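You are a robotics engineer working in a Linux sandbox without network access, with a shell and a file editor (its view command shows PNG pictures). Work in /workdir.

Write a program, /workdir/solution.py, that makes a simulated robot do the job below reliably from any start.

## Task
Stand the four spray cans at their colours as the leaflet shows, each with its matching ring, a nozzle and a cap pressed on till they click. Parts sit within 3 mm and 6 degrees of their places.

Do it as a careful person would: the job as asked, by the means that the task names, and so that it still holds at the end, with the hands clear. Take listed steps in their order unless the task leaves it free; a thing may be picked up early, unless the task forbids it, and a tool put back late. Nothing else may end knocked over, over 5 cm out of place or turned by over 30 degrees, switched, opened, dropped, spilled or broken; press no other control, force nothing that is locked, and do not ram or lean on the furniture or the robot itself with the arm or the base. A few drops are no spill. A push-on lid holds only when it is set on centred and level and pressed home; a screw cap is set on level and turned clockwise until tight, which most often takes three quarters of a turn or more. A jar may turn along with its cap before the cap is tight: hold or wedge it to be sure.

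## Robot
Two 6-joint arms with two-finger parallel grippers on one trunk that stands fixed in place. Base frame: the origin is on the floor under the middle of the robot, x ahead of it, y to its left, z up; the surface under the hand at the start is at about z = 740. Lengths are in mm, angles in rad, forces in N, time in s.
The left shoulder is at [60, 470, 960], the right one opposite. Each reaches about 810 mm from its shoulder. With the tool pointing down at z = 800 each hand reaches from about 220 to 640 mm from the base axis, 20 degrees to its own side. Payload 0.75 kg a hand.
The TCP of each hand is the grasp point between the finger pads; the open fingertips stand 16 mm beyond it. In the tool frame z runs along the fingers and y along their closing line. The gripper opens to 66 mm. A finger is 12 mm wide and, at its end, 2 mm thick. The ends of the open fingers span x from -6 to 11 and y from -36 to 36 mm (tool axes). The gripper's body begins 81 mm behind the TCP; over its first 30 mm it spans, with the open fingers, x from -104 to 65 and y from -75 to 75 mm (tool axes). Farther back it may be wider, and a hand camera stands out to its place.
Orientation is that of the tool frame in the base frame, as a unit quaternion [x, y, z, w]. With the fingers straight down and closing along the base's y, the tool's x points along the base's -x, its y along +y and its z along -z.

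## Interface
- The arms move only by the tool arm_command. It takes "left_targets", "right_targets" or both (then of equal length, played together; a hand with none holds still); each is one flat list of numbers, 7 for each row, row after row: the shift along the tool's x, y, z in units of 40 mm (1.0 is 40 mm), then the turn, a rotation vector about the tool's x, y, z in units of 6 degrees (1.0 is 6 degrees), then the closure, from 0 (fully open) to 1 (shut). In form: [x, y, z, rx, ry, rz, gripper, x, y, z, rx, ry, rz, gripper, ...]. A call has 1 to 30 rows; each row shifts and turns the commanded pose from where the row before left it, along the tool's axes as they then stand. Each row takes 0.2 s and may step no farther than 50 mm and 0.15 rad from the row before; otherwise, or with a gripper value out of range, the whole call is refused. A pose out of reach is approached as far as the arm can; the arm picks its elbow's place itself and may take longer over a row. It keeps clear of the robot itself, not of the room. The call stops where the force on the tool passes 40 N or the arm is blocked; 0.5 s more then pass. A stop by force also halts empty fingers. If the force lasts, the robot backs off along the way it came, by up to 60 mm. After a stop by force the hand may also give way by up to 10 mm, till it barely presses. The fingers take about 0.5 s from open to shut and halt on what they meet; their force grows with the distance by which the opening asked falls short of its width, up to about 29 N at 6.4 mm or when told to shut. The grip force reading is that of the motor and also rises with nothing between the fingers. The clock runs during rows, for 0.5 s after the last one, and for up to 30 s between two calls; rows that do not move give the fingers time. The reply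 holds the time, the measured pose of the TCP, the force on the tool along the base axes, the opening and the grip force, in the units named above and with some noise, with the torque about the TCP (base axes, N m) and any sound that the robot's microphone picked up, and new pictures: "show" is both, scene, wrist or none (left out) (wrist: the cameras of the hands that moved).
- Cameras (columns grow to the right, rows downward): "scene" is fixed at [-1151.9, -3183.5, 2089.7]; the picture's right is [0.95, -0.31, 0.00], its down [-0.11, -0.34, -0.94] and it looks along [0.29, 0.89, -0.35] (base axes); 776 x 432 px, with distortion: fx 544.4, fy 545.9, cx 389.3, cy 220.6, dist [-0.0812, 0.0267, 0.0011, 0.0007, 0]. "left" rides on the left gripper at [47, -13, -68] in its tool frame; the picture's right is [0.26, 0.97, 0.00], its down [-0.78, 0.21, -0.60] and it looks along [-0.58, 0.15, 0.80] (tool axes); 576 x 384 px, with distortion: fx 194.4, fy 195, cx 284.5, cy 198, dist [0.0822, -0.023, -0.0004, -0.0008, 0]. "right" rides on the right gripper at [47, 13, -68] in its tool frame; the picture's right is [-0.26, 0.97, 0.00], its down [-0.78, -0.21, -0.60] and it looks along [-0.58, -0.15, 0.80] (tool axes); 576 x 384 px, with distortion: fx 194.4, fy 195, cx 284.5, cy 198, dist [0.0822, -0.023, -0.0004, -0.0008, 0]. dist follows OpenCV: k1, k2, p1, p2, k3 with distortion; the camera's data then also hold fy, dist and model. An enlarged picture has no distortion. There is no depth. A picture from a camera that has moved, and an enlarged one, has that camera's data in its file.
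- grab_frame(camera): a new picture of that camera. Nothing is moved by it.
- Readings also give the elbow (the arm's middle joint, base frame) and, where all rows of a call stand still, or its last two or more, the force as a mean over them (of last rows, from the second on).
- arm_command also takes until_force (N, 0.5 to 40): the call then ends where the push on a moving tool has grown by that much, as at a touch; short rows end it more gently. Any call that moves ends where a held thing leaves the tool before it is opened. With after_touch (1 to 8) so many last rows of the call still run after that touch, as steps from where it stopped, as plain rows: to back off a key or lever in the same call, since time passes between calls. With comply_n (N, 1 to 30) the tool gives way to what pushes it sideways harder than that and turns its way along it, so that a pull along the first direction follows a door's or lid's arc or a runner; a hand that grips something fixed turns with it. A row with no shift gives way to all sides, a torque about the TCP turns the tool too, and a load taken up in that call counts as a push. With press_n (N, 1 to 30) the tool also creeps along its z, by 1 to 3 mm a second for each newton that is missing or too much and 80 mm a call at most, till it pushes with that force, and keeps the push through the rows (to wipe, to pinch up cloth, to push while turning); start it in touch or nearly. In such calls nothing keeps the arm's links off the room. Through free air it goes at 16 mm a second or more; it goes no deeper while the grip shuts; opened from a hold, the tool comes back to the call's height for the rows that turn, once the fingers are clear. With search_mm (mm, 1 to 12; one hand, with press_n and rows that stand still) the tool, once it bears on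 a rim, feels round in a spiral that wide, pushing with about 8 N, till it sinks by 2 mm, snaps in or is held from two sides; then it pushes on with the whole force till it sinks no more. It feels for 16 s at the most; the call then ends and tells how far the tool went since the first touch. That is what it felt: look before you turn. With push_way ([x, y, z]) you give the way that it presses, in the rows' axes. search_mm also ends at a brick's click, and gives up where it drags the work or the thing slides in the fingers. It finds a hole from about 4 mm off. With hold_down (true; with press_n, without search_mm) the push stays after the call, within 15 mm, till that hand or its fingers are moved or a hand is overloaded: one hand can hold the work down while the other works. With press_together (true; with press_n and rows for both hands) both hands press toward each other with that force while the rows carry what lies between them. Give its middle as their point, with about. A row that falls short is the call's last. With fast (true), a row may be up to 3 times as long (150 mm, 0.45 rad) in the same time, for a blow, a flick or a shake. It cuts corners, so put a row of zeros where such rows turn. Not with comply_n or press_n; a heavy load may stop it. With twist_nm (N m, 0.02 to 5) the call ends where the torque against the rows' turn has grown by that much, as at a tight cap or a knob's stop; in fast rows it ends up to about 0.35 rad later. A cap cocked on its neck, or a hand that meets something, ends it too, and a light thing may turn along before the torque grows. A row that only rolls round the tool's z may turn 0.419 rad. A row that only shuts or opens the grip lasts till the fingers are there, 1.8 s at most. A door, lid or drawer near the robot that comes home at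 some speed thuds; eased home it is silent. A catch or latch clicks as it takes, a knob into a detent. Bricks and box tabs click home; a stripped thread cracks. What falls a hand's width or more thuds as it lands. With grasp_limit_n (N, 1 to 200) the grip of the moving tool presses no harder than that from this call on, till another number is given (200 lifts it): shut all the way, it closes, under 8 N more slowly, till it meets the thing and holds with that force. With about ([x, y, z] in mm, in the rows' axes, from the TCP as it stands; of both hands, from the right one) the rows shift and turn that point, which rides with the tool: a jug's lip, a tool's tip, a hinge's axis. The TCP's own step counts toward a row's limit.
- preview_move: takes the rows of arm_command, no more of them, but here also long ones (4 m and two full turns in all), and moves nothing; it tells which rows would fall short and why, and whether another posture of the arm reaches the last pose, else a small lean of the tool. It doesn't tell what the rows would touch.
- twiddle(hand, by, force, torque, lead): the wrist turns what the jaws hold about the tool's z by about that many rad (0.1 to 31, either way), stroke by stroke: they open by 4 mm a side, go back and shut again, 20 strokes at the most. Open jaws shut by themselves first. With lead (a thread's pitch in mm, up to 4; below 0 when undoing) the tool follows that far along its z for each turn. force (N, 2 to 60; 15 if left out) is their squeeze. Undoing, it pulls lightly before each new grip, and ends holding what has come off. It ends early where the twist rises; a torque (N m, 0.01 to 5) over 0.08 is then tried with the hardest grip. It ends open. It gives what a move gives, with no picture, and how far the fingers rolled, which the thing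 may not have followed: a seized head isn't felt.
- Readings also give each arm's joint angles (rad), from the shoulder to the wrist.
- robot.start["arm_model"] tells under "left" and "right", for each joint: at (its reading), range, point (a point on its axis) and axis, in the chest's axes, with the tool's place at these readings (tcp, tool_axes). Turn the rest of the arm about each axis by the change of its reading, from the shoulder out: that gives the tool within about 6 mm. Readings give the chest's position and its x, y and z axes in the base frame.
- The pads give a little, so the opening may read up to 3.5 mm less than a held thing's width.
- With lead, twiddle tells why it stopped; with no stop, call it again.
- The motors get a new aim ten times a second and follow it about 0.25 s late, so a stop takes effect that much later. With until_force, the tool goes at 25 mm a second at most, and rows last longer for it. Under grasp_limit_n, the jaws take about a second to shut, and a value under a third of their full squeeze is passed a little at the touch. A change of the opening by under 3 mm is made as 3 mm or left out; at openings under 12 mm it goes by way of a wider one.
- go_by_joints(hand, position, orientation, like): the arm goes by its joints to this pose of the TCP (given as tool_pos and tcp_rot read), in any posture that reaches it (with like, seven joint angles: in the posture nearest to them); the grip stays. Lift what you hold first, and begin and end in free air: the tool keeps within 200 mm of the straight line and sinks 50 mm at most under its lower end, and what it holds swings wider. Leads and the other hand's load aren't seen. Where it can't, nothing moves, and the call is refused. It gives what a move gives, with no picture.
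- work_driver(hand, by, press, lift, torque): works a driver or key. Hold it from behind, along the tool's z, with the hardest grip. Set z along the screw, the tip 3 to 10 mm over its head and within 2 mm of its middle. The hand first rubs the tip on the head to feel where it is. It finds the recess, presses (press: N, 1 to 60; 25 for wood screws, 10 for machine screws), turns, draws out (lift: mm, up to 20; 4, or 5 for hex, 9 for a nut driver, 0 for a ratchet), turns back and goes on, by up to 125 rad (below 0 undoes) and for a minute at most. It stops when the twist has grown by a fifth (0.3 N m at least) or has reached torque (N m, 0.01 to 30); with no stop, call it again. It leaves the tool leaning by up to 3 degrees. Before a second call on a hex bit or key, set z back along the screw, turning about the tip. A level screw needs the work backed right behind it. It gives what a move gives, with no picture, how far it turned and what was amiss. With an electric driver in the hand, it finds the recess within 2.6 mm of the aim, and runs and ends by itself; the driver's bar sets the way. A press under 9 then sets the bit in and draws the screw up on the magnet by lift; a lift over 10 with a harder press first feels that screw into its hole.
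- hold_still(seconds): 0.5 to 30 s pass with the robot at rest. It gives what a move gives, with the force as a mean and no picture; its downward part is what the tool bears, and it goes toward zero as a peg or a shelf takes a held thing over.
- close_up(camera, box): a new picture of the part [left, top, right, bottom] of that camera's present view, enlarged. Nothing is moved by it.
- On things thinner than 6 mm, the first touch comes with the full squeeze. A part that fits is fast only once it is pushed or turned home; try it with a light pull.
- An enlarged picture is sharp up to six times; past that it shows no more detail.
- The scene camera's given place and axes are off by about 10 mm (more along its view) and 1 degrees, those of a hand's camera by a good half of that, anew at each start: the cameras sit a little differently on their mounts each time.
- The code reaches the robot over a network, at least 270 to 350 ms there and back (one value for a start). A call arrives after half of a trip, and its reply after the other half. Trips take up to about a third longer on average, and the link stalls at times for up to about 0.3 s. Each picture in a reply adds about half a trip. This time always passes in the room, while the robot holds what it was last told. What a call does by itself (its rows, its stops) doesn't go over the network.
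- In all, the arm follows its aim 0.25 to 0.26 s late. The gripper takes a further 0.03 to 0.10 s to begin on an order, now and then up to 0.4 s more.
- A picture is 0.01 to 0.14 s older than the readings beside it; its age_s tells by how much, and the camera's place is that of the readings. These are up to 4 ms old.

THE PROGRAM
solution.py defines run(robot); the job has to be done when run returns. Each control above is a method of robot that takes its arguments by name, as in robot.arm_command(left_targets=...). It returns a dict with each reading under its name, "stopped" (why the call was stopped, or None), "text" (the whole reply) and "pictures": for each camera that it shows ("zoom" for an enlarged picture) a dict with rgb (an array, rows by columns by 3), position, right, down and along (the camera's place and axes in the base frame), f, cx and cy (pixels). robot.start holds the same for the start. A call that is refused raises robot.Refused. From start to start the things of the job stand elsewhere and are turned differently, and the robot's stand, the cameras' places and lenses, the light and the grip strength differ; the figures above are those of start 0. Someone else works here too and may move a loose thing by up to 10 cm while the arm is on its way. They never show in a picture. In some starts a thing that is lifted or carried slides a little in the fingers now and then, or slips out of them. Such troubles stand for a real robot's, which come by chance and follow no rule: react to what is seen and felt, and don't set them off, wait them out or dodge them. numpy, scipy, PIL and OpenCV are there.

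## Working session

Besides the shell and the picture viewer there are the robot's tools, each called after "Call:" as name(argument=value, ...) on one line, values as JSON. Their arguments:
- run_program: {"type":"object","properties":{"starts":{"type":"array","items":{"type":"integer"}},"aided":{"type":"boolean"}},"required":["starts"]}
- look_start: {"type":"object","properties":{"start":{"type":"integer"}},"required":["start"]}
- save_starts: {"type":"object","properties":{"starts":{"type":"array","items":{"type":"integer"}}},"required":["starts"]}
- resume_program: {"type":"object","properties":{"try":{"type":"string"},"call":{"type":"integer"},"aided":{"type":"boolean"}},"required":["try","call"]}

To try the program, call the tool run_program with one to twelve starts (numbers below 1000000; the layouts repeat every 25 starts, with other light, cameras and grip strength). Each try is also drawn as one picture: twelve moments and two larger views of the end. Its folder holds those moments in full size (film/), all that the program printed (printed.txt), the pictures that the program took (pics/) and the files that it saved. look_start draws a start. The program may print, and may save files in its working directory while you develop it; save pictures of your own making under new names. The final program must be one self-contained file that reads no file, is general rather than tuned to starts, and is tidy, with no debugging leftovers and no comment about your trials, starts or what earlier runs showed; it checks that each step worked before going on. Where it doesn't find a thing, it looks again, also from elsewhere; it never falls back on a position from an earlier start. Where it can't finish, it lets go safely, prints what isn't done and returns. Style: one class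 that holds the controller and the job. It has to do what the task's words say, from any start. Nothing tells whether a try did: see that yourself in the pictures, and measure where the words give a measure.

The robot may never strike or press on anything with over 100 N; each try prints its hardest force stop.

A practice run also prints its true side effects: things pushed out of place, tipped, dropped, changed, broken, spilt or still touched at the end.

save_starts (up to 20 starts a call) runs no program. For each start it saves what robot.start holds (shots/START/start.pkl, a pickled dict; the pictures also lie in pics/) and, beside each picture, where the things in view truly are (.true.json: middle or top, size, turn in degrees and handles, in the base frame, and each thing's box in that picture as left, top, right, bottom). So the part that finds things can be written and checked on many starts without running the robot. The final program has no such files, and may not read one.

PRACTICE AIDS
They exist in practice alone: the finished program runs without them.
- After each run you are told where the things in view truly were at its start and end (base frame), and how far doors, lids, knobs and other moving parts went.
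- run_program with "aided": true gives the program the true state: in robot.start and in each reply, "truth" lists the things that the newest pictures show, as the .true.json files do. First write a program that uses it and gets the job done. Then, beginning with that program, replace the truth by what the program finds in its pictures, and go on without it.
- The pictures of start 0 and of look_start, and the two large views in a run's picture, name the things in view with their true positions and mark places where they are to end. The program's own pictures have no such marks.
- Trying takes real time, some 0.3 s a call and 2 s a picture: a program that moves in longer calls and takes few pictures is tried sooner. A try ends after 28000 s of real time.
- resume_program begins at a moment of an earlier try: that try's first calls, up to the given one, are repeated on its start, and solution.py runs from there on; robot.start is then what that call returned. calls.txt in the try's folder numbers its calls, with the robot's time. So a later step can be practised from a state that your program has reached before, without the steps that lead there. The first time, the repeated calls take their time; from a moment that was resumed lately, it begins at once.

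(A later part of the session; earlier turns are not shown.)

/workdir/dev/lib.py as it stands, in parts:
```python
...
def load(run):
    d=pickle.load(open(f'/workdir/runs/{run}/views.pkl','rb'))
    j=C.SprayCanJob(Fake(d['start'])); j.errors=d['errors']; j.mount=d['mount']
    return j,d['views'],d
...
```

```bash
cd /workdir && cat src/e_find.py src/f_plan.py
```

```text
    # ------------------------------------------------------------------ finding things

    def top_view(self, views):
        """The colours of the table from above, just over the board, as most views see them."""
        points = np.dstack([MAP, np.full(MAP.shape[:2], TABLE_TOP + 14)])
        layers = []
        for view in views:
            pixels = self.project(view, points)
            usable = (sample(view.free, pixels) > 0) & (np.linalg.norm(points - view.origin, axis=2) < 520)
            layers.append(np.where(usable[..., None], sample(view.rgb, pixels), np.float32(np.inf)))
        layers = np.sort(layers, axis=0)
        count = np.isfinite(layers[..., :1]).sum(0)
        rgb = (np.take_along_axis(layers, np.maximum(count - 1, 0)[None] // 2, 0)
               + np.take_along_axis(layers, np.minimum(count // 2, len(views) - 1)[None], 0))[0] / 2
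        seen = count[..., 0] >= 2
        rgb[~seen] = 0
        if self.wood is None:
            central = rgb[seen & (np.abs(MAP - [440, 0]) < [120, 300]).all(2)]
            self.wood = np.median(central[central[:, 0] > np.median(central[:, 0])], axis=0)
        return {name: mask * seen for name, mask in tints(rgb, self.wood).items()}

    def nearest_views(self, views, point, count=7):
        showing = [v for v in views if sample(v.free, self.project(v, point[None]))[0]]
        return sorted(showing, key=lambda v: np.linalg.norm(v.origin - point))[:count]

    def level_at(self, point):
        """The height of the table or the board at a place."""
        on_board = slab_distance(self.slabs["board"], np.r_[point[:2], self.slabs["board"].centre[2]]) <= 0
        return self.table + BOARD_THICKNESS * on_board

    def find_stand(self, masks, views):
        """Find the four tags, the sockets beside them and the board under them."""
        tags = {}
        for colour in COLOURS:
            shapes = [(np.abs(np.sqrt(12 * np.linalg.eigvalsh(np.cov(b.T))) - [20, 66]).sum(), b.mean(0))
                      for b in blobs(masks[colour]) if len(b) > 100]
            if not shapes:
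                return False
            tags[colour] = min(shapes, key=lambda shape: shape[0])[1]
        centre = np.mean(list(tags.values()), axis=0)
        along = np.linalg.svd(list(tags.values()) - centre)[2][0]
        order = sorted(COLOURS, key=lambda colour: tags[colour] @ along)
        options = []
        for side in (1, -1):
            row = centre + side * TAG_TO_SOCKET * np.array([-along[1], along[0]])
            level = TABLE_TOP + BOARD_THICKNESS + PLATE_THICKNESS
            sockets = [make_thing("socket", np.r_[row + (i - 1.5) * SOCKET_PITCH * along, level], colour=colour)
                       for i, colour in enumerate(order)]
            match = self.fit(sockets, self.nearest_views(views, np.r_[row, level], 10),
                             freedoms(np.diag([6, 6, 7]), [UP * 0.03]))
            options.append((match, side, sockets))
        match, side, sockets = max(options, key=lambda option: option[0])
        if match < 0.2:
            return False
        self.sockets = {socket.colour: socket for socket in sockets}
        self.to_tags = -side * np.array([-along[1], along[0], 0])
        self.table = sockets[0].base[2] - PLATE_THICKNESS - BOARD_THICKNESS
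        corners = cv2.boxPoints(cv2.minAreaRect(blobs(masks["wood"])[0].astype(np.float32)))
        sides = np.diff(corners[:3], axis=0)
        self.slabs["board"] = make_slab(np.r_[corners.mean(0), self.table], np.arctan2(*sides[0, ::-1]),
                                        np.r_[np.linalg.norm(sides, axis=1), 2 * BOARD_THICKNESS])
        self.slabs["table"] = make_slab([500, 0, self.table - 100], 0, [2000, 2000, 200])
        self.slabs["leaflet"] = make_slab([corners[:, 0].max() + 130, corners[:, 1].mean(), 870], 0, [200, 500, 270])
        self.slabs["plate"] = make_slab(np.mean([s.base for s in sockets], axis=0) + 12 * self.to_tags - 10 * UP,
                                        np.arctan2(*along[::-1]), [330, 96, 20])
        return True

    def leaning_fits(self, thing, views, spread, others=()):
        """Fits of a part that may lean on an edge, each with its match less a handicap."""
        options = []
        for tilt in ((0.2, 0, 0), (-0.2, 0, 0), (0, 0.2, 0), (0, -0.2, 0)):
            axes = turn(tilt) @ thing.axes
            seen = make_thing(thing.kind, middle(thing) - axes[:, 2] * HEIGHT[thing.kind] / 2, axes, thing.colour)
            ways = freedoms(np.diag([spread, spread, 7]), np.diag([0.25, 0.25, 0])[:2])
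            options.append((self.fit([seen], views, ways, others, tries=4000) - 0.08, seen))
        return options

    def recognise(self, kind, colour, place, views):
        """The best fit of a part of that kind, standing or lying, at a place on the map, and its match."""
        level = self.level_at(place)
        views = self.nearest_views(views, np.r_[place, level + 10])
        thing = make_thing(kind, np.r_[place, level], colour=colour)
        spread = 4 + RADIUS[kind] / 3
        options = [(self.fit([thing], views, freedoms(np.diag([spread, spread, 4]))), thing)]
        if kind != "can":
            options += self.leaning_fits(make_thing(kind, np.r_[place, level], colour=colour), views, spread)
        if max(option[0] for option in options) < 0.3 and kind != "ring":
            back = CAN_BAND_HEIGHT if kind == "can" else HEIGHT[kind] / 2
            pivot = np.r_[place, level + RADIUS[kind]]
            for heading in np.radians(np.arange(0, 360, 30)):
                axes = rot_z(heading) @ rot_y(np.pi / 2)
                thing = make_thing(kind, pivot - back * axes[:, 2], axes, colour)
                ways = freedoms(np.diag([spread, spread, 4]), [UP * 0.3])
                options.append((self.fit([thing], views[:5], ways, pivot=pivot) - 0.03, thing))
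        return max(options, key=lambda option: option[0])

    def find_parts(self, kind, colour, count, masks, views):
        """Add up to so many loose parts of a kind to the known things."""
        mask = masks[colour or {"nozzle": "white", "cap": "dark"}[kind]].copy()
        cells = np.dstack([MAP, np.full(MAP.shape[:2], self.table + 12)])
        mask[(slab_distance(self.slabs["plate"], cells) < 3) | (slab_distance(self.slabs["leaflet"], cells) < 0)] = 0
        for thing in self.things:
            mask[thing_distance(thing, cells) < 3] = 0
        patch, surround = {"can": ((0, 18), (45, 55)), "ring": ((18, 25), (0, 12)), "nozzle": ((0, 6), (14, 20)),
                           "cap": ((0, 16), (32, 40))}[kind]
        for place in spots(mask, patch, surround, count + 4):
            match, thing = self.recognise(kind, colour, place, views)
            self.note("found?", kind, colour, place, match, thing.base, thing.axes[:, 2])
            if match > 0.22 and all(thing_distance(other, middle(thing)) > 4 for other in self.things):
                if kind == "nozzle":
                    self.read_outlet(thing, self.nearest_views(views, thing.base, 12))
                self.things.append(thing)
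                count -= 1
                if count == 0:
                    break

    def missing(self):
        """Kind, colour and number of the parts whose places are not known."""
        wanted = [(kind, colour, 1) for kind in ("ring", "can") for colour in COLOURS]
        wanted += [("nozzle", None, 4), ("cap", None, 4)]
        counts = [(kind, colour, n - sum(t.kind == kind and t.colour == colour for t in self.things))
                  for kind, colour, n in wanted]
        return [entry for entry in counts if entry[2] > 0]

    def find_missing(self, views):
        masks = self.top_view(views)
        if self.sockets or self.find_stand(masks, views):
            for kind, colour, count in self.missing():
                self.find_parts(kind, colour, count, masks, views)

    # ------------------------------------------------------------------ planning

    def hand_points(self, hand, width):
        """Points on the hand in the tool frame, fingers first, and how many belong to the fingers."""
        fingers = [[x, side * (width / 2 + y), 16 - 64 * t] for t in np.linspace(0, 1, 6) for side in (1, -1)
                   for x in np.linspace(-27 * t, 11 + 14 * t, 2 + int(2.5 * t)) for y in (0, 2.5 + 23 * t)]
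        camera = -13 * SIDE[hand]
        blocks = [((40, 68), (camera - 15, camera + 15), (-60, -95)), ((-30, 30), (-75, 75), (-75, -111)),
                  ((-104, -30), (-30, 30), (-85, -145)), ((-35, 60), (-40, 40), (-111, -200))]
        body = []
        for block in blocks:
            lines = [np.linspace(a, b, int(abs(b - a) / 20) + 2) for a, b in block]
            grid = np.stack(np.meshgrid(*lines), -1).reshape(-1, 3)
            body.append(grid[sum(np.isin(grid[:, i], block[i]) for i in range(3)) > 0])
        return np.vstack([fingers] + body), len(fingers)

    def gaps(self, points, skip=()):
        """The distance of each point from the things, and from the flat furniture."""
        centre = points.reshape(-1, 3).mean(0)
        spread = np.linalg.norm(points - centre, axis=-1).max() + 100
        near = [t for t in self.things + list(self.sockets.values())
                if all(t is not s for s in skip) and np.linalg.norm(middle(t) - centre) < spread]
        to_things = np.min([thing_distance(t, points) for t in near] + [np.full(points.shape[:-1], 99.0)], axis=0)
        return to_things, np.min([slab_distance(slab, points) for slab in self.slabs.values()], axis=0)

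    @staticmethod
    def opening(kind):
        return min(66.0, 2 * RADIUS[kind] + 17)

    @staticmethod
    def grasp_pose(thing, heading, lean):
        how, axes = HANDLING[thing.kind], thing.axes @ tool_axes(heading, lean)
        return thing.base + how.height * thing.axes[:, 2] - axes @ how.pad, axes

    def grasp_cost(self, hand, thing, heading, lean, skip):
        """How awkward it is to hold the thing so where it is; infinite where the hand cannot."""
        position, axes = self.grasp_pose(thing, heading, lean)
        raised = position + HANDLING[thing.kind].rise * UP
        reach = max(self.reach(hand, position, axes), self.reach(hand, raised, axes))
        if not 230 < reach < 588 or axes[2, 2] > -0.15:
            return np.inf
        high = self.inverse(hand, raised, axes)
        low = self.inverse(hand, position, axes, high)
        q = np.array([low, high])
        bend = np.min(q[:, 4] * np.sign(low[4]))
        if bend < 0.25 or abs(low[3] - high[3]) > 0.5 or (q < JOINT_LOW).any() or (q > JOINT_HIGH).any():
            return np.inf
        points, fingers = self.hand_shapes[hand, thing.kind]
        points = position + points @ axes.T
        to_things, to_slabs = self.gaps(points, skip)
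        to_slabs[:fingers] += 14
        gap = min(to_things.min(), to_slabs.min() - 6, thing_distance(thing, points[fingers:]).min())
        if gap < 3:
            return np.inf
        tried = sum(np.exp(np.trace(axes @ failed.T) - 3) ** 4 for place, failed in self.failed_grasps
                    if np.linalg.norm(place - position) < 20)
        return 5 * tried + (max(reach - 530, 0) / 25) ** 2 + (max(18 - gap, 0) / 6) ** 2 + (max(0.5 - bend, 0) / 0.2) ** 2 \
            + 0.3 * abs(low[3]) + 0.15 * low[5] ** 2 + 2 * abs(axes[2, 1])

    def grasp_costs(self, thing, skip):
        """The cost of holding the thing where it is, by hand, lean and heading."""
        return np.array([[[self.grasp_cost(hand, thing, heading, lean, skip) for heading in HEADINGS]
                          for lean in LEANS] for hand in HANDS])

    @staticmethod
    def cheapest_move(picks, places, goal):
        """The best hand, lean and headings for one move; a nozzle's outlet ties its two headings together."""
        costs = picks[..., :, None] + places[..., None, :] + ((np.array(LEANS) / 40) ** 2)[:, None, None]
        if goal.kind == "nozzle":
            costs = np.where(np.eye(len(HEADINGS), dtype=bool), costs, np.inf)
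        hand, lean, pick, place = np.unravel_index(costs.argmin(), costs.shape)
        return SimpleNamespace(cost=costs.min(), hand=HANDS[hand], lean=LEANS[lean], pick=HEADINGS[pick],
                               place=HEADINGS[place], goal=goal)

    def free_places(self, thing):
        """Roomy places on the board where both hands can get at a part."""
        places = []
        for x in range(260, 520, 20):
            for y in range(-200, 201, 20):
                point = np.array([x, y, self.table + BOARD_THICKNESS])
                rim = point + (RADIUS[thing.kind] + 8) * np.array([[1, 0, 0], [-1, 0, 0], [0, 1, 0], [0, -1, 0]])
                room = min(self.gaps(point[None] + 5 * UP, [thing])[0][0], slab_distance(self.slabs["plate"], point))
                room -= RADIUS[thing.kind]
                if room > 12 and slab_distance(self.slabs["board"], rim - UP).max() < 0:
                    far = max(np.linalg.norm(point - self.shoulder[hand]) for hand in HANDS)
                    places.append((far / 50 + (max(45 - room, 0) / 12) ** 2, point))
        chosen = []
        for _, point in sorted(places, key=lambda place: place[0]):
            if len(chosen) < 8 and all(np.linalg.norm(point - other) > 35 for other in chosen):
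                chosen.append(point)
        return chosen

    def plan(self, thing, goal):
        """The next move of a part: right to its goal, or to a place from where that is easier; None if none."""
        picks, places = self.grasp_costs(thing, [thing]), self.grasp_costs(goal, [thing])
        direct = self.cheapest_move(picks, places, goal)
        options = [(direct.cost, direct)]
        if direct.cost > 8 and np.isfinite(picks).any() and np.isfinite(places).any():
            for point in self.free_places(thing):
                stop = make_thing(thing.kind, point, goal.axes)
                there = self.grasp_costs(stop, [thing])
                first, second = self.cheapest_move(picks, there, stop), self.cheapest_move(there, places, goal)
                options.append((4 + max(first.cost, second.cost) + 0.2 * first.cost, first))
        cost, move = min(options, key=lambda option: option[0])
        return move if np.isfinite(cost) else None

    def travel(self, hand, position, axes):
        """Go to a pose: straight up till the way is clear, across and straight down; False if stopped."""
        if not self.slabs:
            return self.swing(hand, self.inverse(hand, position, axes))
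        points = self.hand_points(hand, max(self.width(hand), 66 * (1 - self.closure[hand])))[0]
        held = self.held[hand]
        if held:
            points = np.vstack([points, held.grip[0] + hull_points(held.kind) @ held.grip[1].T])
        ends = [self.pose(hand), (position, axes)]
        start, goal = self.joints(hand), self.within_reach(hand, position, axes)
        loose_cans = sum(t.kind == "can" and bool(t.done) for t in self.things) < len(COLOURS)
        lowest = min(end[0][2] for end in ends)
        for height in np.arange(lowest, 1080, 15):
            vias = [self.within_reach(hand, np.r_[p[:2], max(p[2], height)], a) for p, a in ends]
            poses = [self.forward(hand, q) for q in np.linspace(*vias, 14)]
            swept = np.array([p + points @ a.T for p, a in poses])
            far = np.linalg.norm(ends[0][0][:2] - position[:2]) > 40
            if loose_cans and not held and far and swept[..., 2].min() < self.table + 155:
                continue
            to_things, to_slabs = self.gaps(swept, [held])
            if min(to_things.min(), to_slabs.min()) > 18:
                break
        route = [start]
        for q in vias + [goal]:
            if np.abs(q - route[-1]).max() > 0.02:
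                route.append(q)
        return all(self.swing(hand, q) for q in route[1:] or [goal])

    def within_reach(self, hand, position, axes):
        """Joint angles for a pose, drawn in toward the shoulder if the arm would be all but straight."""
        inward = unit((self.shoulder[hand] - position + axes[:, 2] * WRIST_TO_TCP) * [1, 1, 0])
        return self.inverse(hand, position + inward * max(self.reach(hand, position, axes) - 592, 0), axes)
```

```bash
cd /workdir && cat src/g_handle.py src/h_job.py; cat dev/harness.py dev/e4.py dev/lib.py
```

```text
    # ------------------------------------------------------------------ measuring from close by

    def others(self, *things):
        return [t for t in self.things if all(t is not thing for thing in things)]

    @staticmethod
    def frame_points(thing):
        """Points that a close picture of the thing has to hold: all of it, or the top of a standing can."""
        points = hull_points(thing.kind)
        if thing.kind == "can" and thing.axes[2, 2] > 0.8:
            points = points[points[:, 2] > 90]
        points = thing.base + points @ thing.axes.T
        return np.vstack([points + 7 * step for step in np.vstack([np.eye(3), -np.eye(3)])])

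    def read_outlet(self, nozzle, views):
        """Turn the nozzle's axes so that x goes through its red outlet; False if no view shows it."""
        angles = np.radians(np.arange(0, 360, 3))
        turned = nozzle.axes @ np.array([rot_z(angle) for angle in angles])
        points, red, count = nozzle.base + turned @ OUTLET, 0.0, 0.5
        for view in views:
            r, g, b = (sample(view.rgb, self.project(view, points)) * (WOOD / self.wood)).T
            faces = (unit(view.origin - points) * turned[:, :, 0]).sum(1) > 0.1
            red, count = red + faces * np.maximum((r + b) / 2 - g, 0) / np.maximum(r, 60), count + faces
        red = red / count
        self.note("outlet", red.max(), np.degrees(angles[red.argmax()]))
        if red.max() < 0.025:
            return False
        weight = np.maximum(red - red.max() / 2, 0)
        nozzle.axes = nozzle.axes @ rot_z(np.angle(weight @ np.exp(1j * angles)))
        return True

    def locate(self, hand, thing):
        """Measure a thing at rest in a close picture; False if it is not where it was."""
        view = self.look_closely(hand, self.frame_points(thing))
        seen = make_thing(thing.kind, thing.base, thing.axes)
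        upright = abs(thing.axes[2, 2])
        turns = [] if upright > 0.9999 else [UP * 0.12] if upright < 0.5 else np.diag([0.12, 0.12, 0])[:2]
        options = [(self.fit([seen], [view], freedoms(np.diag([8, 8, 5]), turns), self.others(thing)), seen)]
        if options[0][0] < 0.45 and upright > 0.5 and thing.kind in ("ring", "nozzle", "cap"):
            options += self.leaning_fits(thing, [view], 8, self.others(thing))
        match, seen = max(options, key=lambda option: option[0])
        self.note("locate", thing.kind, match, seen.base - thing.base, seen.axes[:, 2], view=view, things=[seen])
        if match < 0.35:
            return False
        thing.base, thing.axes = seen.base, seen.axes
        if thing.kind == "nozzle" and not self.read_outlet(thing, [view]):
            x, y, _ = (view.origin - thing.base) @ thing.axes
            if x > 0.3 * abs(y):
                thing.axes = thing.axes @ rot_z(np.arctan2(-y, -x))
        return True

    def carry_along(self, hand, position, axes):
        """Put the held part where the tool's pose has it."""
        thing = self.held[hand]
        thing.base, thing.axes = position + axes @ thing.grip[0], axes @ thing.grip[1]

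    def holding(self, hand):
        return abs(self.width(hand) + 1.5 - 2 * RADIUS[self.held[hand].kind]) < 4

    def measure_held(self, hand, view):
        """Measure how the part sits between the fingers, near where it was or else slid farther."""
        thing = self.held[hand]
        self.carry_along(hand, view.tcp, view.tool)
        x, y, z = view.tool.T
        roll = np.cross(y, thing.axes[:, 2]) * (0.02 if thing.kind == "can" else 0.09)
        options = []
        for slide, tilt, handicap in ((4, 0.04, 0.0), (14, 0.35, 0.05)):
            seen = make_thing(thing.kind, thing.base, thing.axes)
            match = self.fit([seen], [view], freedoms([slide * x, 3 * y, slide * z], [tilt * y, roll]),
                             tries=900 * slide, pivot=view.tcp + view.tool @ HANDLING[thing.kind].pad)
            options.append((match - handicap, seen))
        match, seen = max(options, key=lambda option: option[0])
        self.note("held", thing.kind, options[0][0], options[1][0], (seen.base - thing.base) @ view.tool, seen.axes[:, 2], view=view, things=[seen])
        if match > 0.25:
            thing.grip = (seen.base - view.tcp) @ view.tool, view.tool.T @ seen.axes
            self.carry_along(hand, view.tcp, view.tool)
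        return match > 0.25

    # ------------------------------------------------------------------ handling

    def pick(self, thing, plan):
        """Look at the part from above, take it and lift it. Tells "held", "turned", "gone" or "missed"."""
        hand, rise = plan.hand, HANDLING[thing.kind].rise * UP
        self.grip(hand, 1 - self.opening(thing.kind) / 66, rows=1)
        position, planned = self.grasp_pose(thing, plan.pick, plan.lean)
        if not (self.travel(hand, position + rise, planned) and self.locate(hand, thing)):
            return "gone"
        position, axes = self.grasp_pose(thing, plan.pick, plan.lean)
        if np.linalg.norm(turn_between(planned, axes)) > 0.3:
            return "turned"
        if np.linalg.norm((position - self.pose(hand)[0])[:2]) > 3:
            self.line(hand, position + 0.8 * rise, axes)
        slack = HANDLING[thing.kind].slack
        if not (self.line(hand, position + (3 - slack) * UP, axes) and self.settle(hand, position, axes, 1.5, slack)):
            self.line(hand, position + rise, axes)
            return "gone"
        self.note("at part", self.pose(hand)[0] - position)
        self.grip(hand, 1.0, rows=5)
        position, axes = self.pose(hand)
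        offset = (thing.base - position) @ axes
        offset[1] -= (middle(thing) - position) @ axes[:, 1]
        thing.grip = offset, axes.T @ thing.axes
        self.held[hand], self.load[hand] = thing, CAN_MASS * (thing.kind == "can")
        if self.holding(hand):
            self.line(hand, position + 25 * UP, axes)
        self.note("gripped", self.width(hand))
        if self.holding(hand):
            return "held"
        self.release(hand)
        return "missed"

    def placing_pose(self, hand, goal, heading):
        """The tool's pose that has the held part upright at the goal, with the fingers toward a heading."""
        offset, held_axes = self.held[hand].grip
        axes = goal.axes @ tool_axes(heading, np.degrees(np.arctan2(-held_axes[0, 2], -held_axes[2, 2])))
        axes = turn(np.cross(axes @ held_axes[:, 2], goal.axes[:, 2])) @ axes
        return goal.base - axes @ offset, axes

    def lower(self, hand, position, axes, enough):
        """Lower the hand step by step till it is that little above a pose; False if it bears on something before."""
        above, stalls = self.pose(hand)[0][2] - position[2], 0
        while above > enough and stalls < 2:
            moved_on = self.line(hand, position + max(above - 7, -3.0) * UP, axes)
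            before, above = above, self.pose(hand)[0][2] - position[2]
            stalls = 2 if not moved_on else stalls + 1 if before - above < 0.7 else 0
            self.rep(hand, position, axes, "  lower")
        return above < enough + 3

    def press(self, hand, axes, forces):
        """Push straight down, harder step by step, till there is a click.

        The arm is a spring: it is aimed at where the same force as a weight would take it."""
        clicks, load, anchor = self.clicks, self.load[hand], self.pose(hand)[0]
        aim = anchor.copy()
        for force in forces:
            self.load[hand] = load - force / 9.81
            aim[2] = self.pose(hand)[0][2] - 1
            q = self.inverse(hand, aim, axes, self.joints(hand))
            moved_on = self.send(hand, [self.motor_pose(hand, q)] * 3)
            self.rep(hand, anchor, axes, "  press %d" % force)
            if self.clicks > clicks or not moved_on:
                break
            aim += np.clip(0.7 * (anchor - self.pose(hand)[0]), -3, 3)
        self.load[hand] = load
        return self.clicks > clicks

    def release(self, hand):
        """Stop pushing, open the fingers and draw them up and away."""
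        thing = self.held[hand]
        self.carry_along(hand, *self.pose(hand))
        self.load[hand], self.held[hand] = 0.0, None
        self.send(hand, [self.motor_pose(hand, self.joints(hand))] * 2)
        self.grip(hand, 1 - self.opening(thing.kind) / 66, rows=4)
        position, axes = self.pose(hand)
        self.line(hand, position + HANDLING[thing.kind].rise * UP, axes)

    def stack(self, colour):
        """The can of a colour and the parts that are on it."""
        return [t for kind in HANDLING for t in self.things if t.kind == kind and t.done == colour]

    def take_aim(self, hand, goal, stack):
        """Measure the held part and the can under it in one picture; False if either is not seen."""
        thing = self.held[hand]
        self.carry_along(hand, *self.pose(hand))
        framed = np.vstack([self.frame_points(t) for t in [thing] + stack])
        view = self.look(hand) if thing.kind == "can" else self.look_closely(hand, framed)
        if not self.measure_held(hand, view):
            return False
        if stack:
            seen = [make_thing(t.kind, t.base, t.axes) for t in stack]
            match = self.fit(seen, [view], freedoms(np.diag([6, 6, 4])), seen + [thing])
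            shift = seen[0].base - stack[0].base
            self.note("target", match, shift, view=view, things=seen + [thing])
            if match < 0.3:
                return False
            for t in stack + [goal]:
                t.base = t.base + shift
        return True

    def deliver(self, plan, colour):
        """Carry the held part to the plan's goal and set it down there, or into the place of a colour."""
        hand, goal = plan.hand, plan.goal
        thing = self.held[hand]
        how = HANDLING[thing.kind]
        overlap, stack = (how.overlap, self.stack(colour)) if colour else (0.0, [])
        clicks = self.clicks
        for attempt in range(5):
            position, axes = self.placing_pose(hand, goal, plan.place)
            if attempt == 0:
                self.travel(hand, position + (overlap + 16) * UP, axes)
            if not (self.holding(hand) and self.line(hand, position + (overlap + 13) * UP, axes)):
                continue
            if not self.take_aim(hand, goal, stack) and attempt < 2:
                continue
            position, axes = self.placing_pose(hand, goal, plan.place)
            position = position + self.test_offset(colour, attempt)
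            self.settle(hand, position + (overlap + 5) * UP, axes, how.aim if colour else 3.0, 3.0)
            self.rep(hand, position, axes, "hover")
            down = self.holding(hand) and self.lower(hand, position, axes, how.click if stack else -0.5)
            if down and stack and self.clicks == clicks:
                if not self.press(hand, axes, how.forces):
                    break
            if self.clicks > clicks if stack else down and self.holding(hand):
                self.release(hand)
                thing.base, thing.axes = goal.base, goal.axes @ rot_z(self.twist(thing, goal))
                return True
        self.release(hand)
        return False

    @staticmethod
    def twist(thing, goal):
        x, y, _ = thing.axes[:, 0] @ goal.axes
        return np.arctan2(y, x) if thing.kind == "nozzle" else 0.0

    # ------------------------------------------------------------------ the job

    def take_turn(self, hand):
        """Have every other hand parked out of the way."""
        for other in HANDS:
            if other != hand and other not in self.parked:
                self.travel(other, PARKING * [1, SIDE[other], 1], tool_axes(0, 5))
                self.parked.add(other)
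        self.parked.discard(hand)

    def survey(self, count=2 * len(STATIONS), near=np.zeros(3)):
        """Pictures from so many of the viewing stations, those that look nearest to a place."""
        stops = []
        for hand in HANDS:
            s = SIDE[hand]
            for x, y, z, heading, lean, roll in STATIONS:
                position, axes = np.array([x, s * y, z]), tool_axes(s * heading, lean, s * roll)
                stops.append((np.linalg.norm((position + 100 * axes[:, 2] - near)[:2]), hand, position, axes))
        limit = sorted(stop[0] for stop in stops)[count - 1]
        views = []
        for distance, hand, position, axes in stops:
            if distance <= limit:
                self.take_turn(hand)
                if self.closure[hand]:
                    self.grip(hand, 0.0, rows=1)
                self.travel(hand, position, axes)
                views.append(self.look(hand))
        return views

    def search(self, lost):
        """Look for a part that is no longer where it was: round there first, then everywhere."""
        self.things = self.others(lost)
        for count in (6, 2 * len(STATIONS)):
            if self.missing():
                self.find_missing(self.survey(count, lost.base))
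        self.note("searched", self.missing())

    def check_seated(self, hand, thing, under):
        """Whether a picture shows the part at its seat."""
        if not self.locate(hand, thing):
            return False
        miss = thing.base - under.base - HANDLING[thing.kind].seat * UP
        self.note("seated", miss)
        return np.linalg.norm(miss) < 3

    def advance(self, kind, colour):
        """Make the next move that brings a part toward its place at a colour; False if there is none."""
        under = self.sockets[colour] if kind == "can" else self.stack(colour)[0]
        facing = rot_z(np.arctan2(self.to_tags[1], self.to_tags[0]))
        goal = make_thing(kind, under.base + HANDLING[kind].seat * UP, facing)
        loose = [t for t in self.things if t.kind == kind and not t.done and t.colour in (colour, None)]
        loose.sort(key=lambda t: (t is not self.last_moved, np.linalg.norm(t.base - goal.base)))
        thing, plan = next(((t, p) for t in loose for p in [self.plan(t, goal)] if p), (None, None))
        if not plan:
            return False
        hand, final = plan.hand, plan.goal is goal
        self.note("PLAN", kind, colour, plan.cost, hand, plan.lean, plan.pick, plan.place, thing.base, plan.goal.base, final)
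        self.last_moved = thing
        self.take_turn(hand)
        if final and kind == "can":
            self.travel(hand, under.base + 75 * UP, self.grasp_pose(goal, plan.place, plan.lean)[1])
            self.locate(hand, under)
            goal.base = under.base
        grasp = self.grasp_pose(thing, plan.pick, plan.lean)
        outcome = self.pick(thing, plan)
        self.note("pick", outcome)
        if outcome == "held":
            delivered = self.deliver(plan, colour if final else None)
            self.note("delivered", delivered)
            if delivered and final and self.check_seated(hand, thing, under):
                thing.done = colour
            elif not delivered and not self.locate(hand, thing):
                self.search(thing)
            self.tell(colour if kind in ("can", "ring") else kind)
        elif outcome != "turned":
            self.failed_grasps.append(grasp)
            self.search(thing)
        return True

    def assemble(self):
        """Work through the leaflet's steps, in each from the middle sockets outward."""
        order = sorted(COLOURS, key=lambda colour: abs(self.sockets[colour].base[1]))
        for step, kind in enumerate(HANDLING):
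            for colour in 2 * order:
                for _ in range(5):
                    if len(self.stack(colour)) != step or not self.advance(kind, colour):
                        break

    def prepare(self):
        """Calibrate the arms and find the stand and the parts."""
        views = self.survey()
        self.note("calib", self.calibrate(views))
        self.find_missing(views)
        self.note("missing", self.missing())


import pickle,time,os,traceback
np.set_printoptions(precision=2,suppress=True,linewidth=220)
LOG=open('log.txt','w')
def say(*a): print(*a,file=LOG,flush=True)
class Dev(SprayCanJob):
    def __init__(s,robot):
        super().__init__(robot); s.views=[]; s.truth={}; s.ncall=0
    def call(s,name,**k):
        o=super().call(name,**k); s.ncall+=1
        ex=[l for l in o['text'].split('\n') if l and not l.startswith(('left_','right_','time_s','chest','pictures','truth','left joints','right joints','head pan','taken','stops so far')) and 'times; it has' not in l]
        if ex: say('   !',s.ncall,name,ex)
        if o.get('stopped'): say('   ! STOPPED',s.ncall,name,o['stopped'])
        if 'truth' in o: s.truth=o['truth']
        for h in HANDS:
            if s.held[h] and not s.holding(h): say('   ! NOT HOLDING',s.ncall,h,s.width(h),s.pose(h)[0])
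        return o
    def make_view(s,h,p):
        v=super().make_view(h,p); v.truth=s.truth; v.things=[SimpleNamespace(**t.__dict__) for t in s.things]; v.n=len(s.views); v.call=s.ncall; s.views.append(v); return v
    def note(s,*a,view=None,things=()):
        say('[%d t%.0f]'%(s.ncall,s.state['time_s']),*[round(float(x),2) if isinstance(x,(float,np.floating)) else x for x in a],'' if view is None else 'v%d'%view.n)
        if view is not None:
            im=np.ascontiguousarray(view.rgb[...,::-1])
            for t in things:
                for u in s.project(view,s.visible_edges([t],view,s.others(t) if 0 else [])[0]): cv2.circle(im,tuple(np.round(u*16).astype(int)),12,(0,255,0),-1,cv2.LINE_AA,4)
            cv2.imwrite('fit_%03d_%s.jpg'%(view.n,a[0].split()[0]),im)
    def debug(s,*a): pass
    def test_offset(s,*a): return 0
    def tell(s,name):
        for t in s.truth:
            if name in t['name']: say('   truth',t['name'],t['centre'],'tilt',t.get('tilt'),'yaw',t.get('yaw'))
    def rep(s,h,p=None,R=None,tag=''):
        P,A=s.pose(h)
        say(tag,s.ncall,'t%.1f'%s.state['time_s'],h[0],P if p is None else P-p,'' if R is None else np.degrees(turn_between(R,A)),'F',s.state[h+'_contact_force'],'w',s.width(h),s.state[h+'_grip_force'])
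    def dump(s):
        for v in s.views: v.__dict__.pop('edges',None)
        pickle.dump(dict(views=s.views,errors=s.errors,mount=s.mount,start=s.robot.start),open('views.pkl','wb'))
    def find(s,name):
        return [np.array(t['centre']) for t in s.truth if name in t['name']]
def run(robot):
    j=Dev(robot)
    try: experiment(j)
    except Exception: say(traceback.format_exc()); print('CRASH')
    j.dump(); print('stacks',{c:len(j.stack(c)) for c in COLOURS},'cpu',round(time.process_time()))
def experiment(j):
    j.prepare()
    for h in HANDS: e=j.errors[h]; say(h,np.degrees(e[:6]),e[6:9],np.degrees(e[9:]))
    j.assemble(); j.take_turn(None)
import sys,pickle,glob,numpy as np,cv2,importlib.util,os,subprocess
sys.path.insert(0,'/workdir')
np.set_printoptions(precision=2,suppress=True,linewidth=220)
def core():
    src=''.join(open(f).read() for f in sorted(glob.glob('/workdir/src/a_*.py'))+['/workdir/src/stations.py']+sorted(glob.glob('/workdir/src/b_*.py'))+sorted(glob.glob('/workdir/src/[c-y]_*.py')))
    open('/tmp/core_mod.py','w').write(src)
    sp=importlib.util.spec_from_file_location('core_mod','/tmp/core_mod.py'); m=importlib.util.module_from_spec(sp); sys.modules['core_mod']=m; sp.loader.exec_module(m); return m
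C=core()
class Fake:
    def __init__(s,st): s.start=st
def load(run):
    d=pickle.load(open(f'/workdir/runs/{run}/views.pkl','rb'))
    j=C.SprayCanJob(Fake(d['start'])); j.errors=d['errors']; j.mount=d['mount']
    return j,d['views'],d
def draw(j,v,things,others=(),scale=1,col=(0,255,0)):
    im=cv2.resize(np.ascontiguousarray(v.rgb[...,::-1]),None,fx=scale,fy=scale,interpolation=cv2.INTER_CUBIC)
    for t in things:
        P,_=j.visible_edges([t],v,[o for o in others if o is not t])
        for u in j.project(v,P): cv2.circle(im,tuple(np.round(((u+.5)*scale-.5)*16).astype(int)),14,col,-1,cv2.LINE_AA,4)
    return im
from mont import mont
```

View /workdir/start0/pics/000_scene.png

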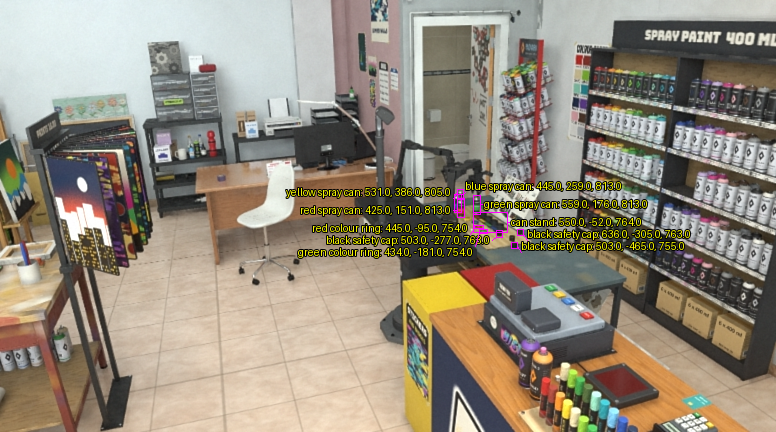

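```bash
cd /workdir && ls runs | tail -30; ls runs/014_start6; cat seg.sh; cat lay.py | head -40; cat mont.py
```

```text
002_start1
004_start0
005_start0
006_start0
007_start0
007_start4
007_start9
008_start0
008_start9
009_start0
009_start34
010_start0
011_start0
012_start12
013_start2
013_start34
013_start7
013_start8
014_start1
014_start10
014_start11
014_start13
014_start14
014_start3
014_start5
014_start6
015_start10
016_start11
calls.txt
film
film.png
fit_024_locate.jpg
fit_025_locate.jpg
fit_026_held.jpg
fit_027_locate.jpg
fit_028_locate.jpg
fit_029_held.jpg
fit_030_locate.jpg
fit_031_locate.jpg
fit_032_locate.jpg
fit_039_locate.jpg
fit_040_locate.jpg
fit_041_held.jpg
fit_042_locate.jpg
fit_043_locate.jpg
fit_044_locate.jpg
fit_045_held.jpg
fit_046_held.jpg
fit_047_locate.jpg
fit_048_locate.jpg
fit_049_held.jpg
fit_049_target.jpg
fit_050_locate.jpg
fit_051_locate.jpg
fit_052_held.jpg
fit_052_target.jpg
fit_053_locate.jpg
fit_054_locate.jpg
fit_055_held.jpg
fit_055_target.jpg
fit_056_locate.jpg
fit_057_locate.jpg
fit_058_held.jpg
fit_058_target.jpg
fit_059_locate.jpg
fit_060_locate.jpg
fit_061_held.jpg
fit_061_target.jpg
fit_062_locate.jpg
fit_063_locate.jpg
fit_064_held.jpg
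fit_064_target.jpg
fit_065_locate.jpg
fit_066_locate.jpg
fit_067_held.jpg
fit_067_target.jpg
fit_068_locate.jpg
fit_069_locate.jpg
fit_070_held.jpg
fit_070_target.jpg
fit_071_locate.jpg
fit_072_locate.jpg
fit_073_held.jpg
fit_074_locate.jpg
fit_075_held.jpg
fit_075_target.jpg
fit_076_locate.jpg
log.txt
pics
printed.txt
solution.py
views.pkl
#!/bin/bash
# seg.sh run from to : log lines between two call numbers
awk -v a=$2 -v b=$3 'match($0,/^\[[0-9]+ /){n=substr($0,2,RLENGTH-2)+0} n>=a&&n<=b' runs/$1/log.txt | grep -v -E "${4:-found\?|truth|outlet}" | cut -c1-165
import json,pickle,glob,numpy as np
def truth(s):
    th={}
    for c in ['scene','left','right']:
        for t in json.load(open(f'shots/{s}/pics/000_{c}.true.json'))['things']:
            th[(t['name'],tuple(t['centre']))]=t
    return list(th.values())
if __name__=='__main__':
  for s in range(25):
    T=truth(s)
    d=pickle.load(open(f'shots/{s}/start.pkl','rb'))
    print('==',s,len(T),d['left_tool_pos'],d['right_tool_pos'])
    for k in ['stand','board','leaflet','can','cap','ring','nozzle']:
        L=[t for t in T if t['name'].split()[-1]==k]
        if L: print('  ',k,' '.join((t['name'][0] if k in('can','ring') else '')+'(%d,%d,%d'%tuple(t['centre'])+(',y%d'%t['yaw'] if k in ('stand','board','leaflet') or t['tilt'] else '')+(',T%d'%t['tilt'] if t['tilt'] else '')+')' for t in L))
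    o=[t['name'] for t in T if t['name'].split()[-1] not in ['stand','board','leaflet','can','cap','ring','nozzle']]
    if o: print(o)
import sys,cv2,numpy as np
def mont(files,out,cols=2,scale=1.0,rot=False):
    ims=[]
    for f in files:
        im=cv2.imread(f) if isinstance(f,str) else f
        if rot: im=im[::-1,::-1]
        im=cv2.resize(im,None,fx=scale,fy=scale,interpolation=cv2.INTER_CUBIC if scale>1 else cv2.INTER_AREA)
        if isinstance(f,str): cv2.putText(im,f[-28:],(3,12),0,0.45,(0,255,255),1)
        ims.append(im)
    h=max(i.shape[0] for i in ims);w=max(i.shape[1] for i in ims)
    rows=(len(ims)+cols-1)//cols
    M=np.zeros((rows*h,cols*w,3),np.uint8)
    for k,i in enumerate(ims):
        M[k//cols*h:k//cols*h+i.shape[0],k%cols*w:k%cols*w+i.shape[1]]=i
    cv2.imwrite(out,M)
if __name__=='__main__':
    mont(sys.argv[4:],sys.argv[1],int(sys.argv[2]),abs(float(sys.argv[3])),float(sys.argv[3])<0)
```

```bash
cd /workdir && ./seg.sh 014_start6 60 200 'truth|outlet|lower' | head -120
```

```text
[61 t106] at part [ 0.32 -0.6   0.02] 
[63 t110] gripped 50.8 
[63 t110] pick held 
[68 t116] held can 0.52 0.47 [-0.7   1.67  1.25] [-0. -0.  1.] v26
hover 70 t120.9 l [ 0.38 -1.03 28.49] [-0.1  -0.03  0.11] F [1.4, -2.9, -1.2] w 50.8 31.8
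[80 t140] delivered True 
[81 t140] locate can 0.63 [1.01 0.06 1.33] [0. 0. 1.] v27
[81 t140] seated [1.01 0.06 1.33] 
[81 t140] PLAN can blue 1.19 left 25 310 110 [349.74 422.88 746.31] [ 260.   -100.    743.91] False 
[86 t148] locate can 0.71 [0.42 0.75 0.68] [0. 0. 1.] v28
[88 t154] at part [ 0.77 -0.42  1.39] 
[90 t159] gripped 50.8 
[90 t159] pick held 
[95 t165] held can 0.52 0.47 [0.11 1.22 1.04] [0.01 0.   1.  ] v29
hover 96 t168.1 l [-0.14 -0.03  6.49] [ 0.03 -0.02  0.07] F [-0.9, 5.6, -2.3] w 50.8 32.1
[102 t180] delivered True 
[102 t180] PLAN can blue 0.16 right 15 240 230 [ 260.   -100.    743.91] [448.95 -75.28 753.91] True 
[107 t188] locate socket 0.91 [ 1.28 -0.25 -1.15] [0. 0. 1.] v30
[112 t193] locate can 0.71 [0.22 0.17 0.03] [0. 0. 1.] v31
[115 t201] at part [-0.32 -0.38 -0.64] 
[117 t205] gripped 50.8 
[117 t205] pick held 
   ! 119 go_by_joints ['stopped (right hand): the held thing left the tool; the commanded pose is now the measured one']
   ! STOPPED 119 go_by_joints stopped (right hand): the held thing left the tool; the commanded pose is now the measured one
   ! NOT HOLDING 119 right 0.0 [421.15 -68.75 878.79]
[122 t215] delivered False 
[123 t215] locate can 0.06 [-7.01  3.49  3.48] [0. 0. 1.] v32
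[137 t235] found? can blue [ 382. -194.] 0.44 [ 326.5  -170.33  770.42] [ 0.95 -0.31  0.  ] 
[137 t235] searched [] 
[137 t235] PLAN can yellow 2.76 left 50 0 90 [447.75 469.38 764.51] [449.33  84.72 753.91] True 
[141 t246] locate socket 0.67 [ 1.48 -1.36  0.79] [0. 0. 1.] v39
[146 t253] locate can 0.53 [-1.05  0.2   0.4 ] [0.03 1.   0.  ] v40
[150 t263] at part [0.84 0.62 0.31] 
[152 t267] gripped 50.8 
[152 t267] pick held 
[157 t275] held can 0.6 0.55 [-0.54  1.29  1.3 ] [0.01 0.01 1.  ] v41
hover 158 t278.0 l [-0.51  0.17 25.86] [ 0.24  0.08 -0.08] F [-2.9, 0.7, -3.4] w 50.8 31.8
[167 t295] delivered True 
[168 t295] locate can 0.68 [0.87 0.31 0.56] [0. 0. 1.] v42
[168 t295] seated [0.87 0.31 0.56] 
[168 t295] PLAN can red 0.03 left 5 320 130 [304.02 243.13 745.93] [449.52 164.72 753.91] True 
[172 t301] locate socket 0.79 [ 1.01 -0.18  0.7 ] [0. 0. 1.] v43
[177 t307] locate can 0.65 [ 0.75 -0.09  1.17] [0. 0. 1.] v44
[179 t312] at part [ 0.57  0.48 -0.21] 
[181 t317] gripped 51.2 
[181 t317] pick held 
[186 t323] held can 0.62 0.57 [0.89 0.27 0.94] [0.02 0.01 1.  ] v45
hover 189 t329.1 l [-0.93 -0.58 27.52] [-0.03  0.03 -0.1 ] F [-2.3, 1.2, -2.9] w 51.2 32.2
[194 t337] held can 0.63 0.58 [ 0.37 -0.04 -0.02] [ 0.01 -0.01  1.  ] v46
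hover 195 t339.5 l [-1.02  0.55 27.64] [ 0.21  0.23 -0.07] F [-2.3, 1.7, -3.0] w 51.2 31.7
```

View /workdir/runs/014_start6/film.png

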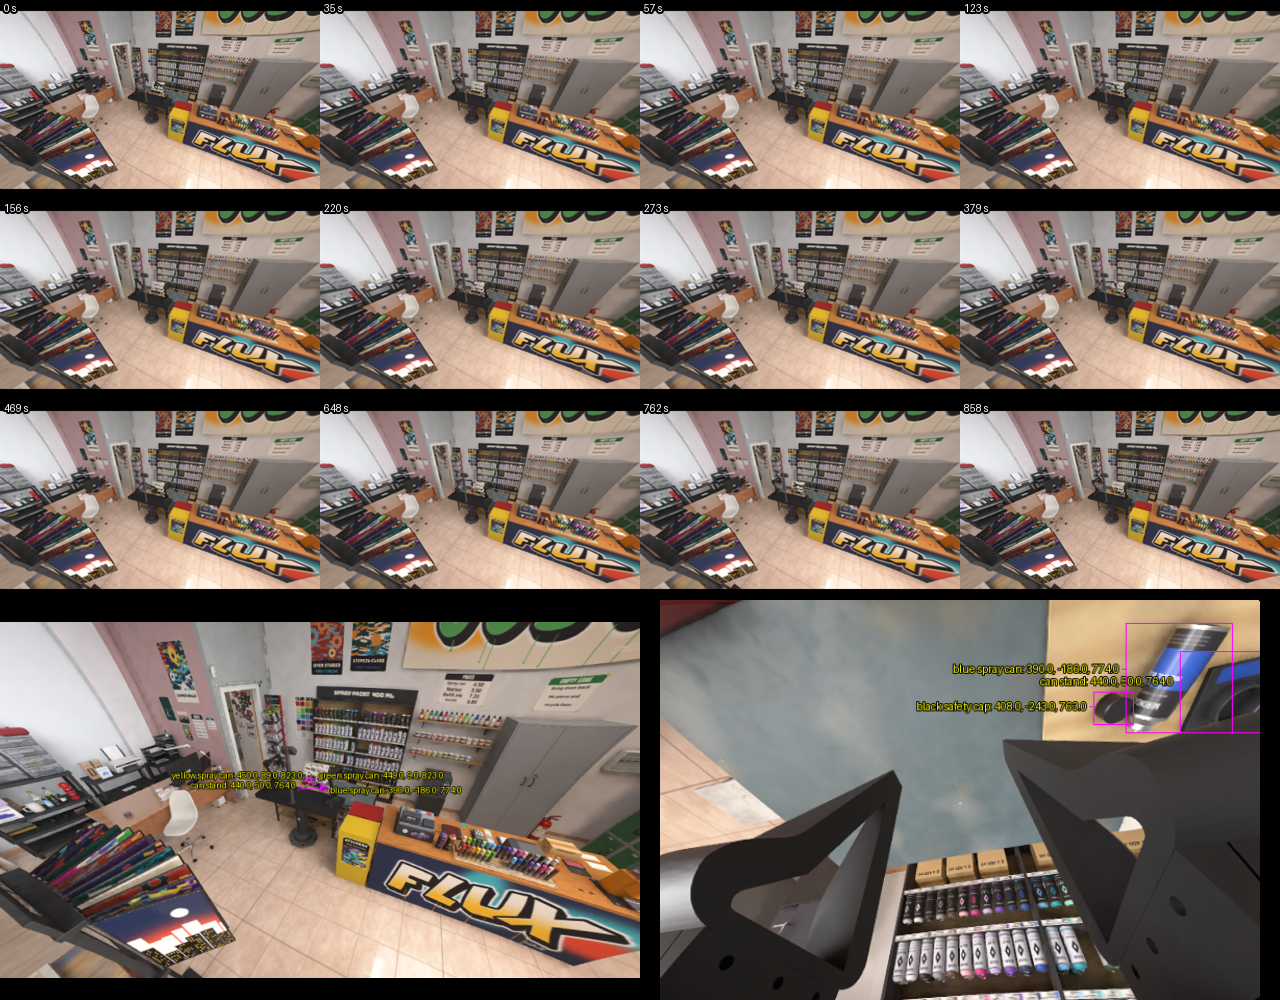

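```bash
cd /workdir && ./seg.sh 014_start14 50 175 'truth|outlet|lower|found' | head -70; grep -h -E "STOPPED|! [0-9]+ " runs/01[34]_*/log.txt | grep -v -E "snap|click" | sed -E 's/[0-9]+//g' | sort | uniq -c | sort -rn | cut -c1-260 | head -20; python3 -c "
import pickle
d=pickle.load(open('shots/0/start.pkl','rb'))
print(d['arm_model']['left']['range'],d['arm_model']['right']['range'])"
```

```text
[50 t61] calib 0.56 
[50 t61] missing [] 
left [ 0.5  -0.05 -0.25 -1.32 -0.3  -1.58] [-2.28  4.97  4.72] [ 0.9   0.16 -0.19]
right [-1.65 -0.33  0.14  4.45  0.25  1.65] [ 4.38 -4.56 -0.55] [ 0.1  -0.56  0.23]
[50 t61] PLAN can green 7.64 left 44 310 140 [573.62 292.43 747.58] [600.65  16.5  758.2 ] True 
[54 t95] locate socket 1.07 [0.82 0.05 0.15] [0. 0. 1.] v24
[59 t101] locate can 0.76 [-1.57  0.61  1.83] [0. 0. 1.] v25
[64 t112] at part [-0.59 -0.79 -0.28] 
[66 t116] gripped 50.8 
[66 t116] pick held 
[71 t123] held can 0.55 0.5 [ 2.26 -0.2   0.4 ] [-0.   -0.01  1.  ] v26
hover 73 t127.3 l [ 0.01 -0.08 27.08] [ 0.04 -0.03 -0.04] F [2.6, -2.6, -1.2] w 50.8 33.1
[83 t146] delivered True 
[84 t146] locate can 0.72 [-1.19  0.17  0.36] [0. 0. 1.] v27
[84 t146] seated [-1.19  0.17  0.36] 
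[84 t146] PLAN can blue 3.86 left 56 0 140 [481.26 475.69 765.63] [ 400.  -140.   748.2] False 
[89 t154] locate can 0.6 [1.1  0.83 0.58] [-0.04  1.    0.  ] v28
[91 t159] at part [-0.16  0.86  1.48] 
[93 t164] gripped 50.8 
[93 t164] pick held 
[98 t171] held can 0.64 0.58 [ 1.68 -0.86 -0.12] [0.   0.01 1.  ] v29
hover 99 t173.8 l [ 0.52 -0.48  6.15] [-0.07 -0.37 -0.02] F [1.4, -4.4, -3.1] w 50.8 32.9
[104 t184] delivered True 
[104 t184] PLAN can blue 3.14 right 56 200 240 [ 400.  -140.   748.2] [602.09 -63.49 758.2 ] True 
[109 t191] locate socket 1.04 [ 0.54  2.31 -0.01] [0. 0. 1.] v30
[114 t198] locate can 0.69 [-1.92  3.16  0.16] [0. 0. 1.] v31
[117 t205] at part [-0.59  0.17 -1.28] 
[119 t210] gripped 50.5 
[119 t210] pick held 
   ! 121 go_by_joints ['stopped (right hand): the held thing left the tool; the commanded pose is now the measured one']
   ! STOPPED 121 go_by_joints stopped (right hand): the held thing left the tool; the commanded pose is now the measured one
   ! NOT HOLDING 121 right 0.0 [529.51 -44.16 894.32]
[124 t219] delivered False 
[125 t219] locate can 0.28 [-4.42 13.64  0.8 ] [ 0.16 -0.07  0.99] v32
[139 t239] searched [] 
[139 t239] PLAN can yellow 2.03 left 38 20 140 [614.72 408.38 748.82] [599.2   96.49 758.2 ] True 
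[143 t248] locate socket 0.96 [ 0.45 -0.01  0.25] [0. 0. 1.] v39
[148 t254] locate can 0.74 [ 0.6  -0.11  0.87] [0. 0. 1.] v40
[150 t259] at part [-0.26 -0.75 -0.2 ] 
[152 t263] gripped 50.8 
[152 t263] pick held 
   ! NOT HOLDING 153 left 30.2 [615.47 409.87 888.89]
   ! 154 go_by_joints ['stopped (left hand): the held thing left the tool; the commanded pose is now the measured one']
   ! STOPPED 154 go_by_joints stopped (left hand): the held thing left the tool; the commanded pose is now the measured one
   ! NOT HOLDING 154 left 0.0 [624.75 178.04 891.27]
[157 t274] delivered False 
[158 t274] locate can 0.16 [ 1.62  5.12 -0.29] [ 0.11 -0.02  0.99] v41
      9    !  arm_command ["right hand out of reach, approached as far as the arm can: row  (row : the arm would meet the robot's body; short by . mm and . rad)"]
      4    !  arm_command ['heard: thud']
      2    ! STOPPED  go_by_joints stopped (right hand): the held thing left the tool; the commanded pose is now the measured one
      2    ! STOPPED  go_by_joints stopped (right hand): the arm was blocked; the commanded pose is now the measured one
      2    !  go_by_joints ['stopped (right hand): the held thing left the tool; the commanded pose is now the measured one']
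      2    !  go_by_joints ['stopped (right hand): the arm was blocked; the commanded pose is now the measured one']
      1    ! STOPPED  go_by_joints stopped (left hand): the held thing left the tool; the commanded pose is now the measured one
      1    !  go_by_joints ['stopped (left hand): the held thing left the tool; the commanded pose is now the measured one']
      1    !  arm_command ["left hand out of reach, approached as far as the arm can: row  (row : the arm would meet the robot's body; short by . mm and . rad)"]
[[-3.05433, 3.05433], [-1.81514, 1.22173], [0.0, 0.0], [0.03491, 3.10669], [-3.05433, 3.05433], [-1.8326, 2.19911], [-3.05433, 3.05433]] [[-3.05433, 3.05433], [-1.81514, 1.22173], [0.0, 0.0], [0.03491, 3.10669], [-3.05433, 3.05433], [-1.8326, 2.19911], [-3.05433, 3.05433]]
```

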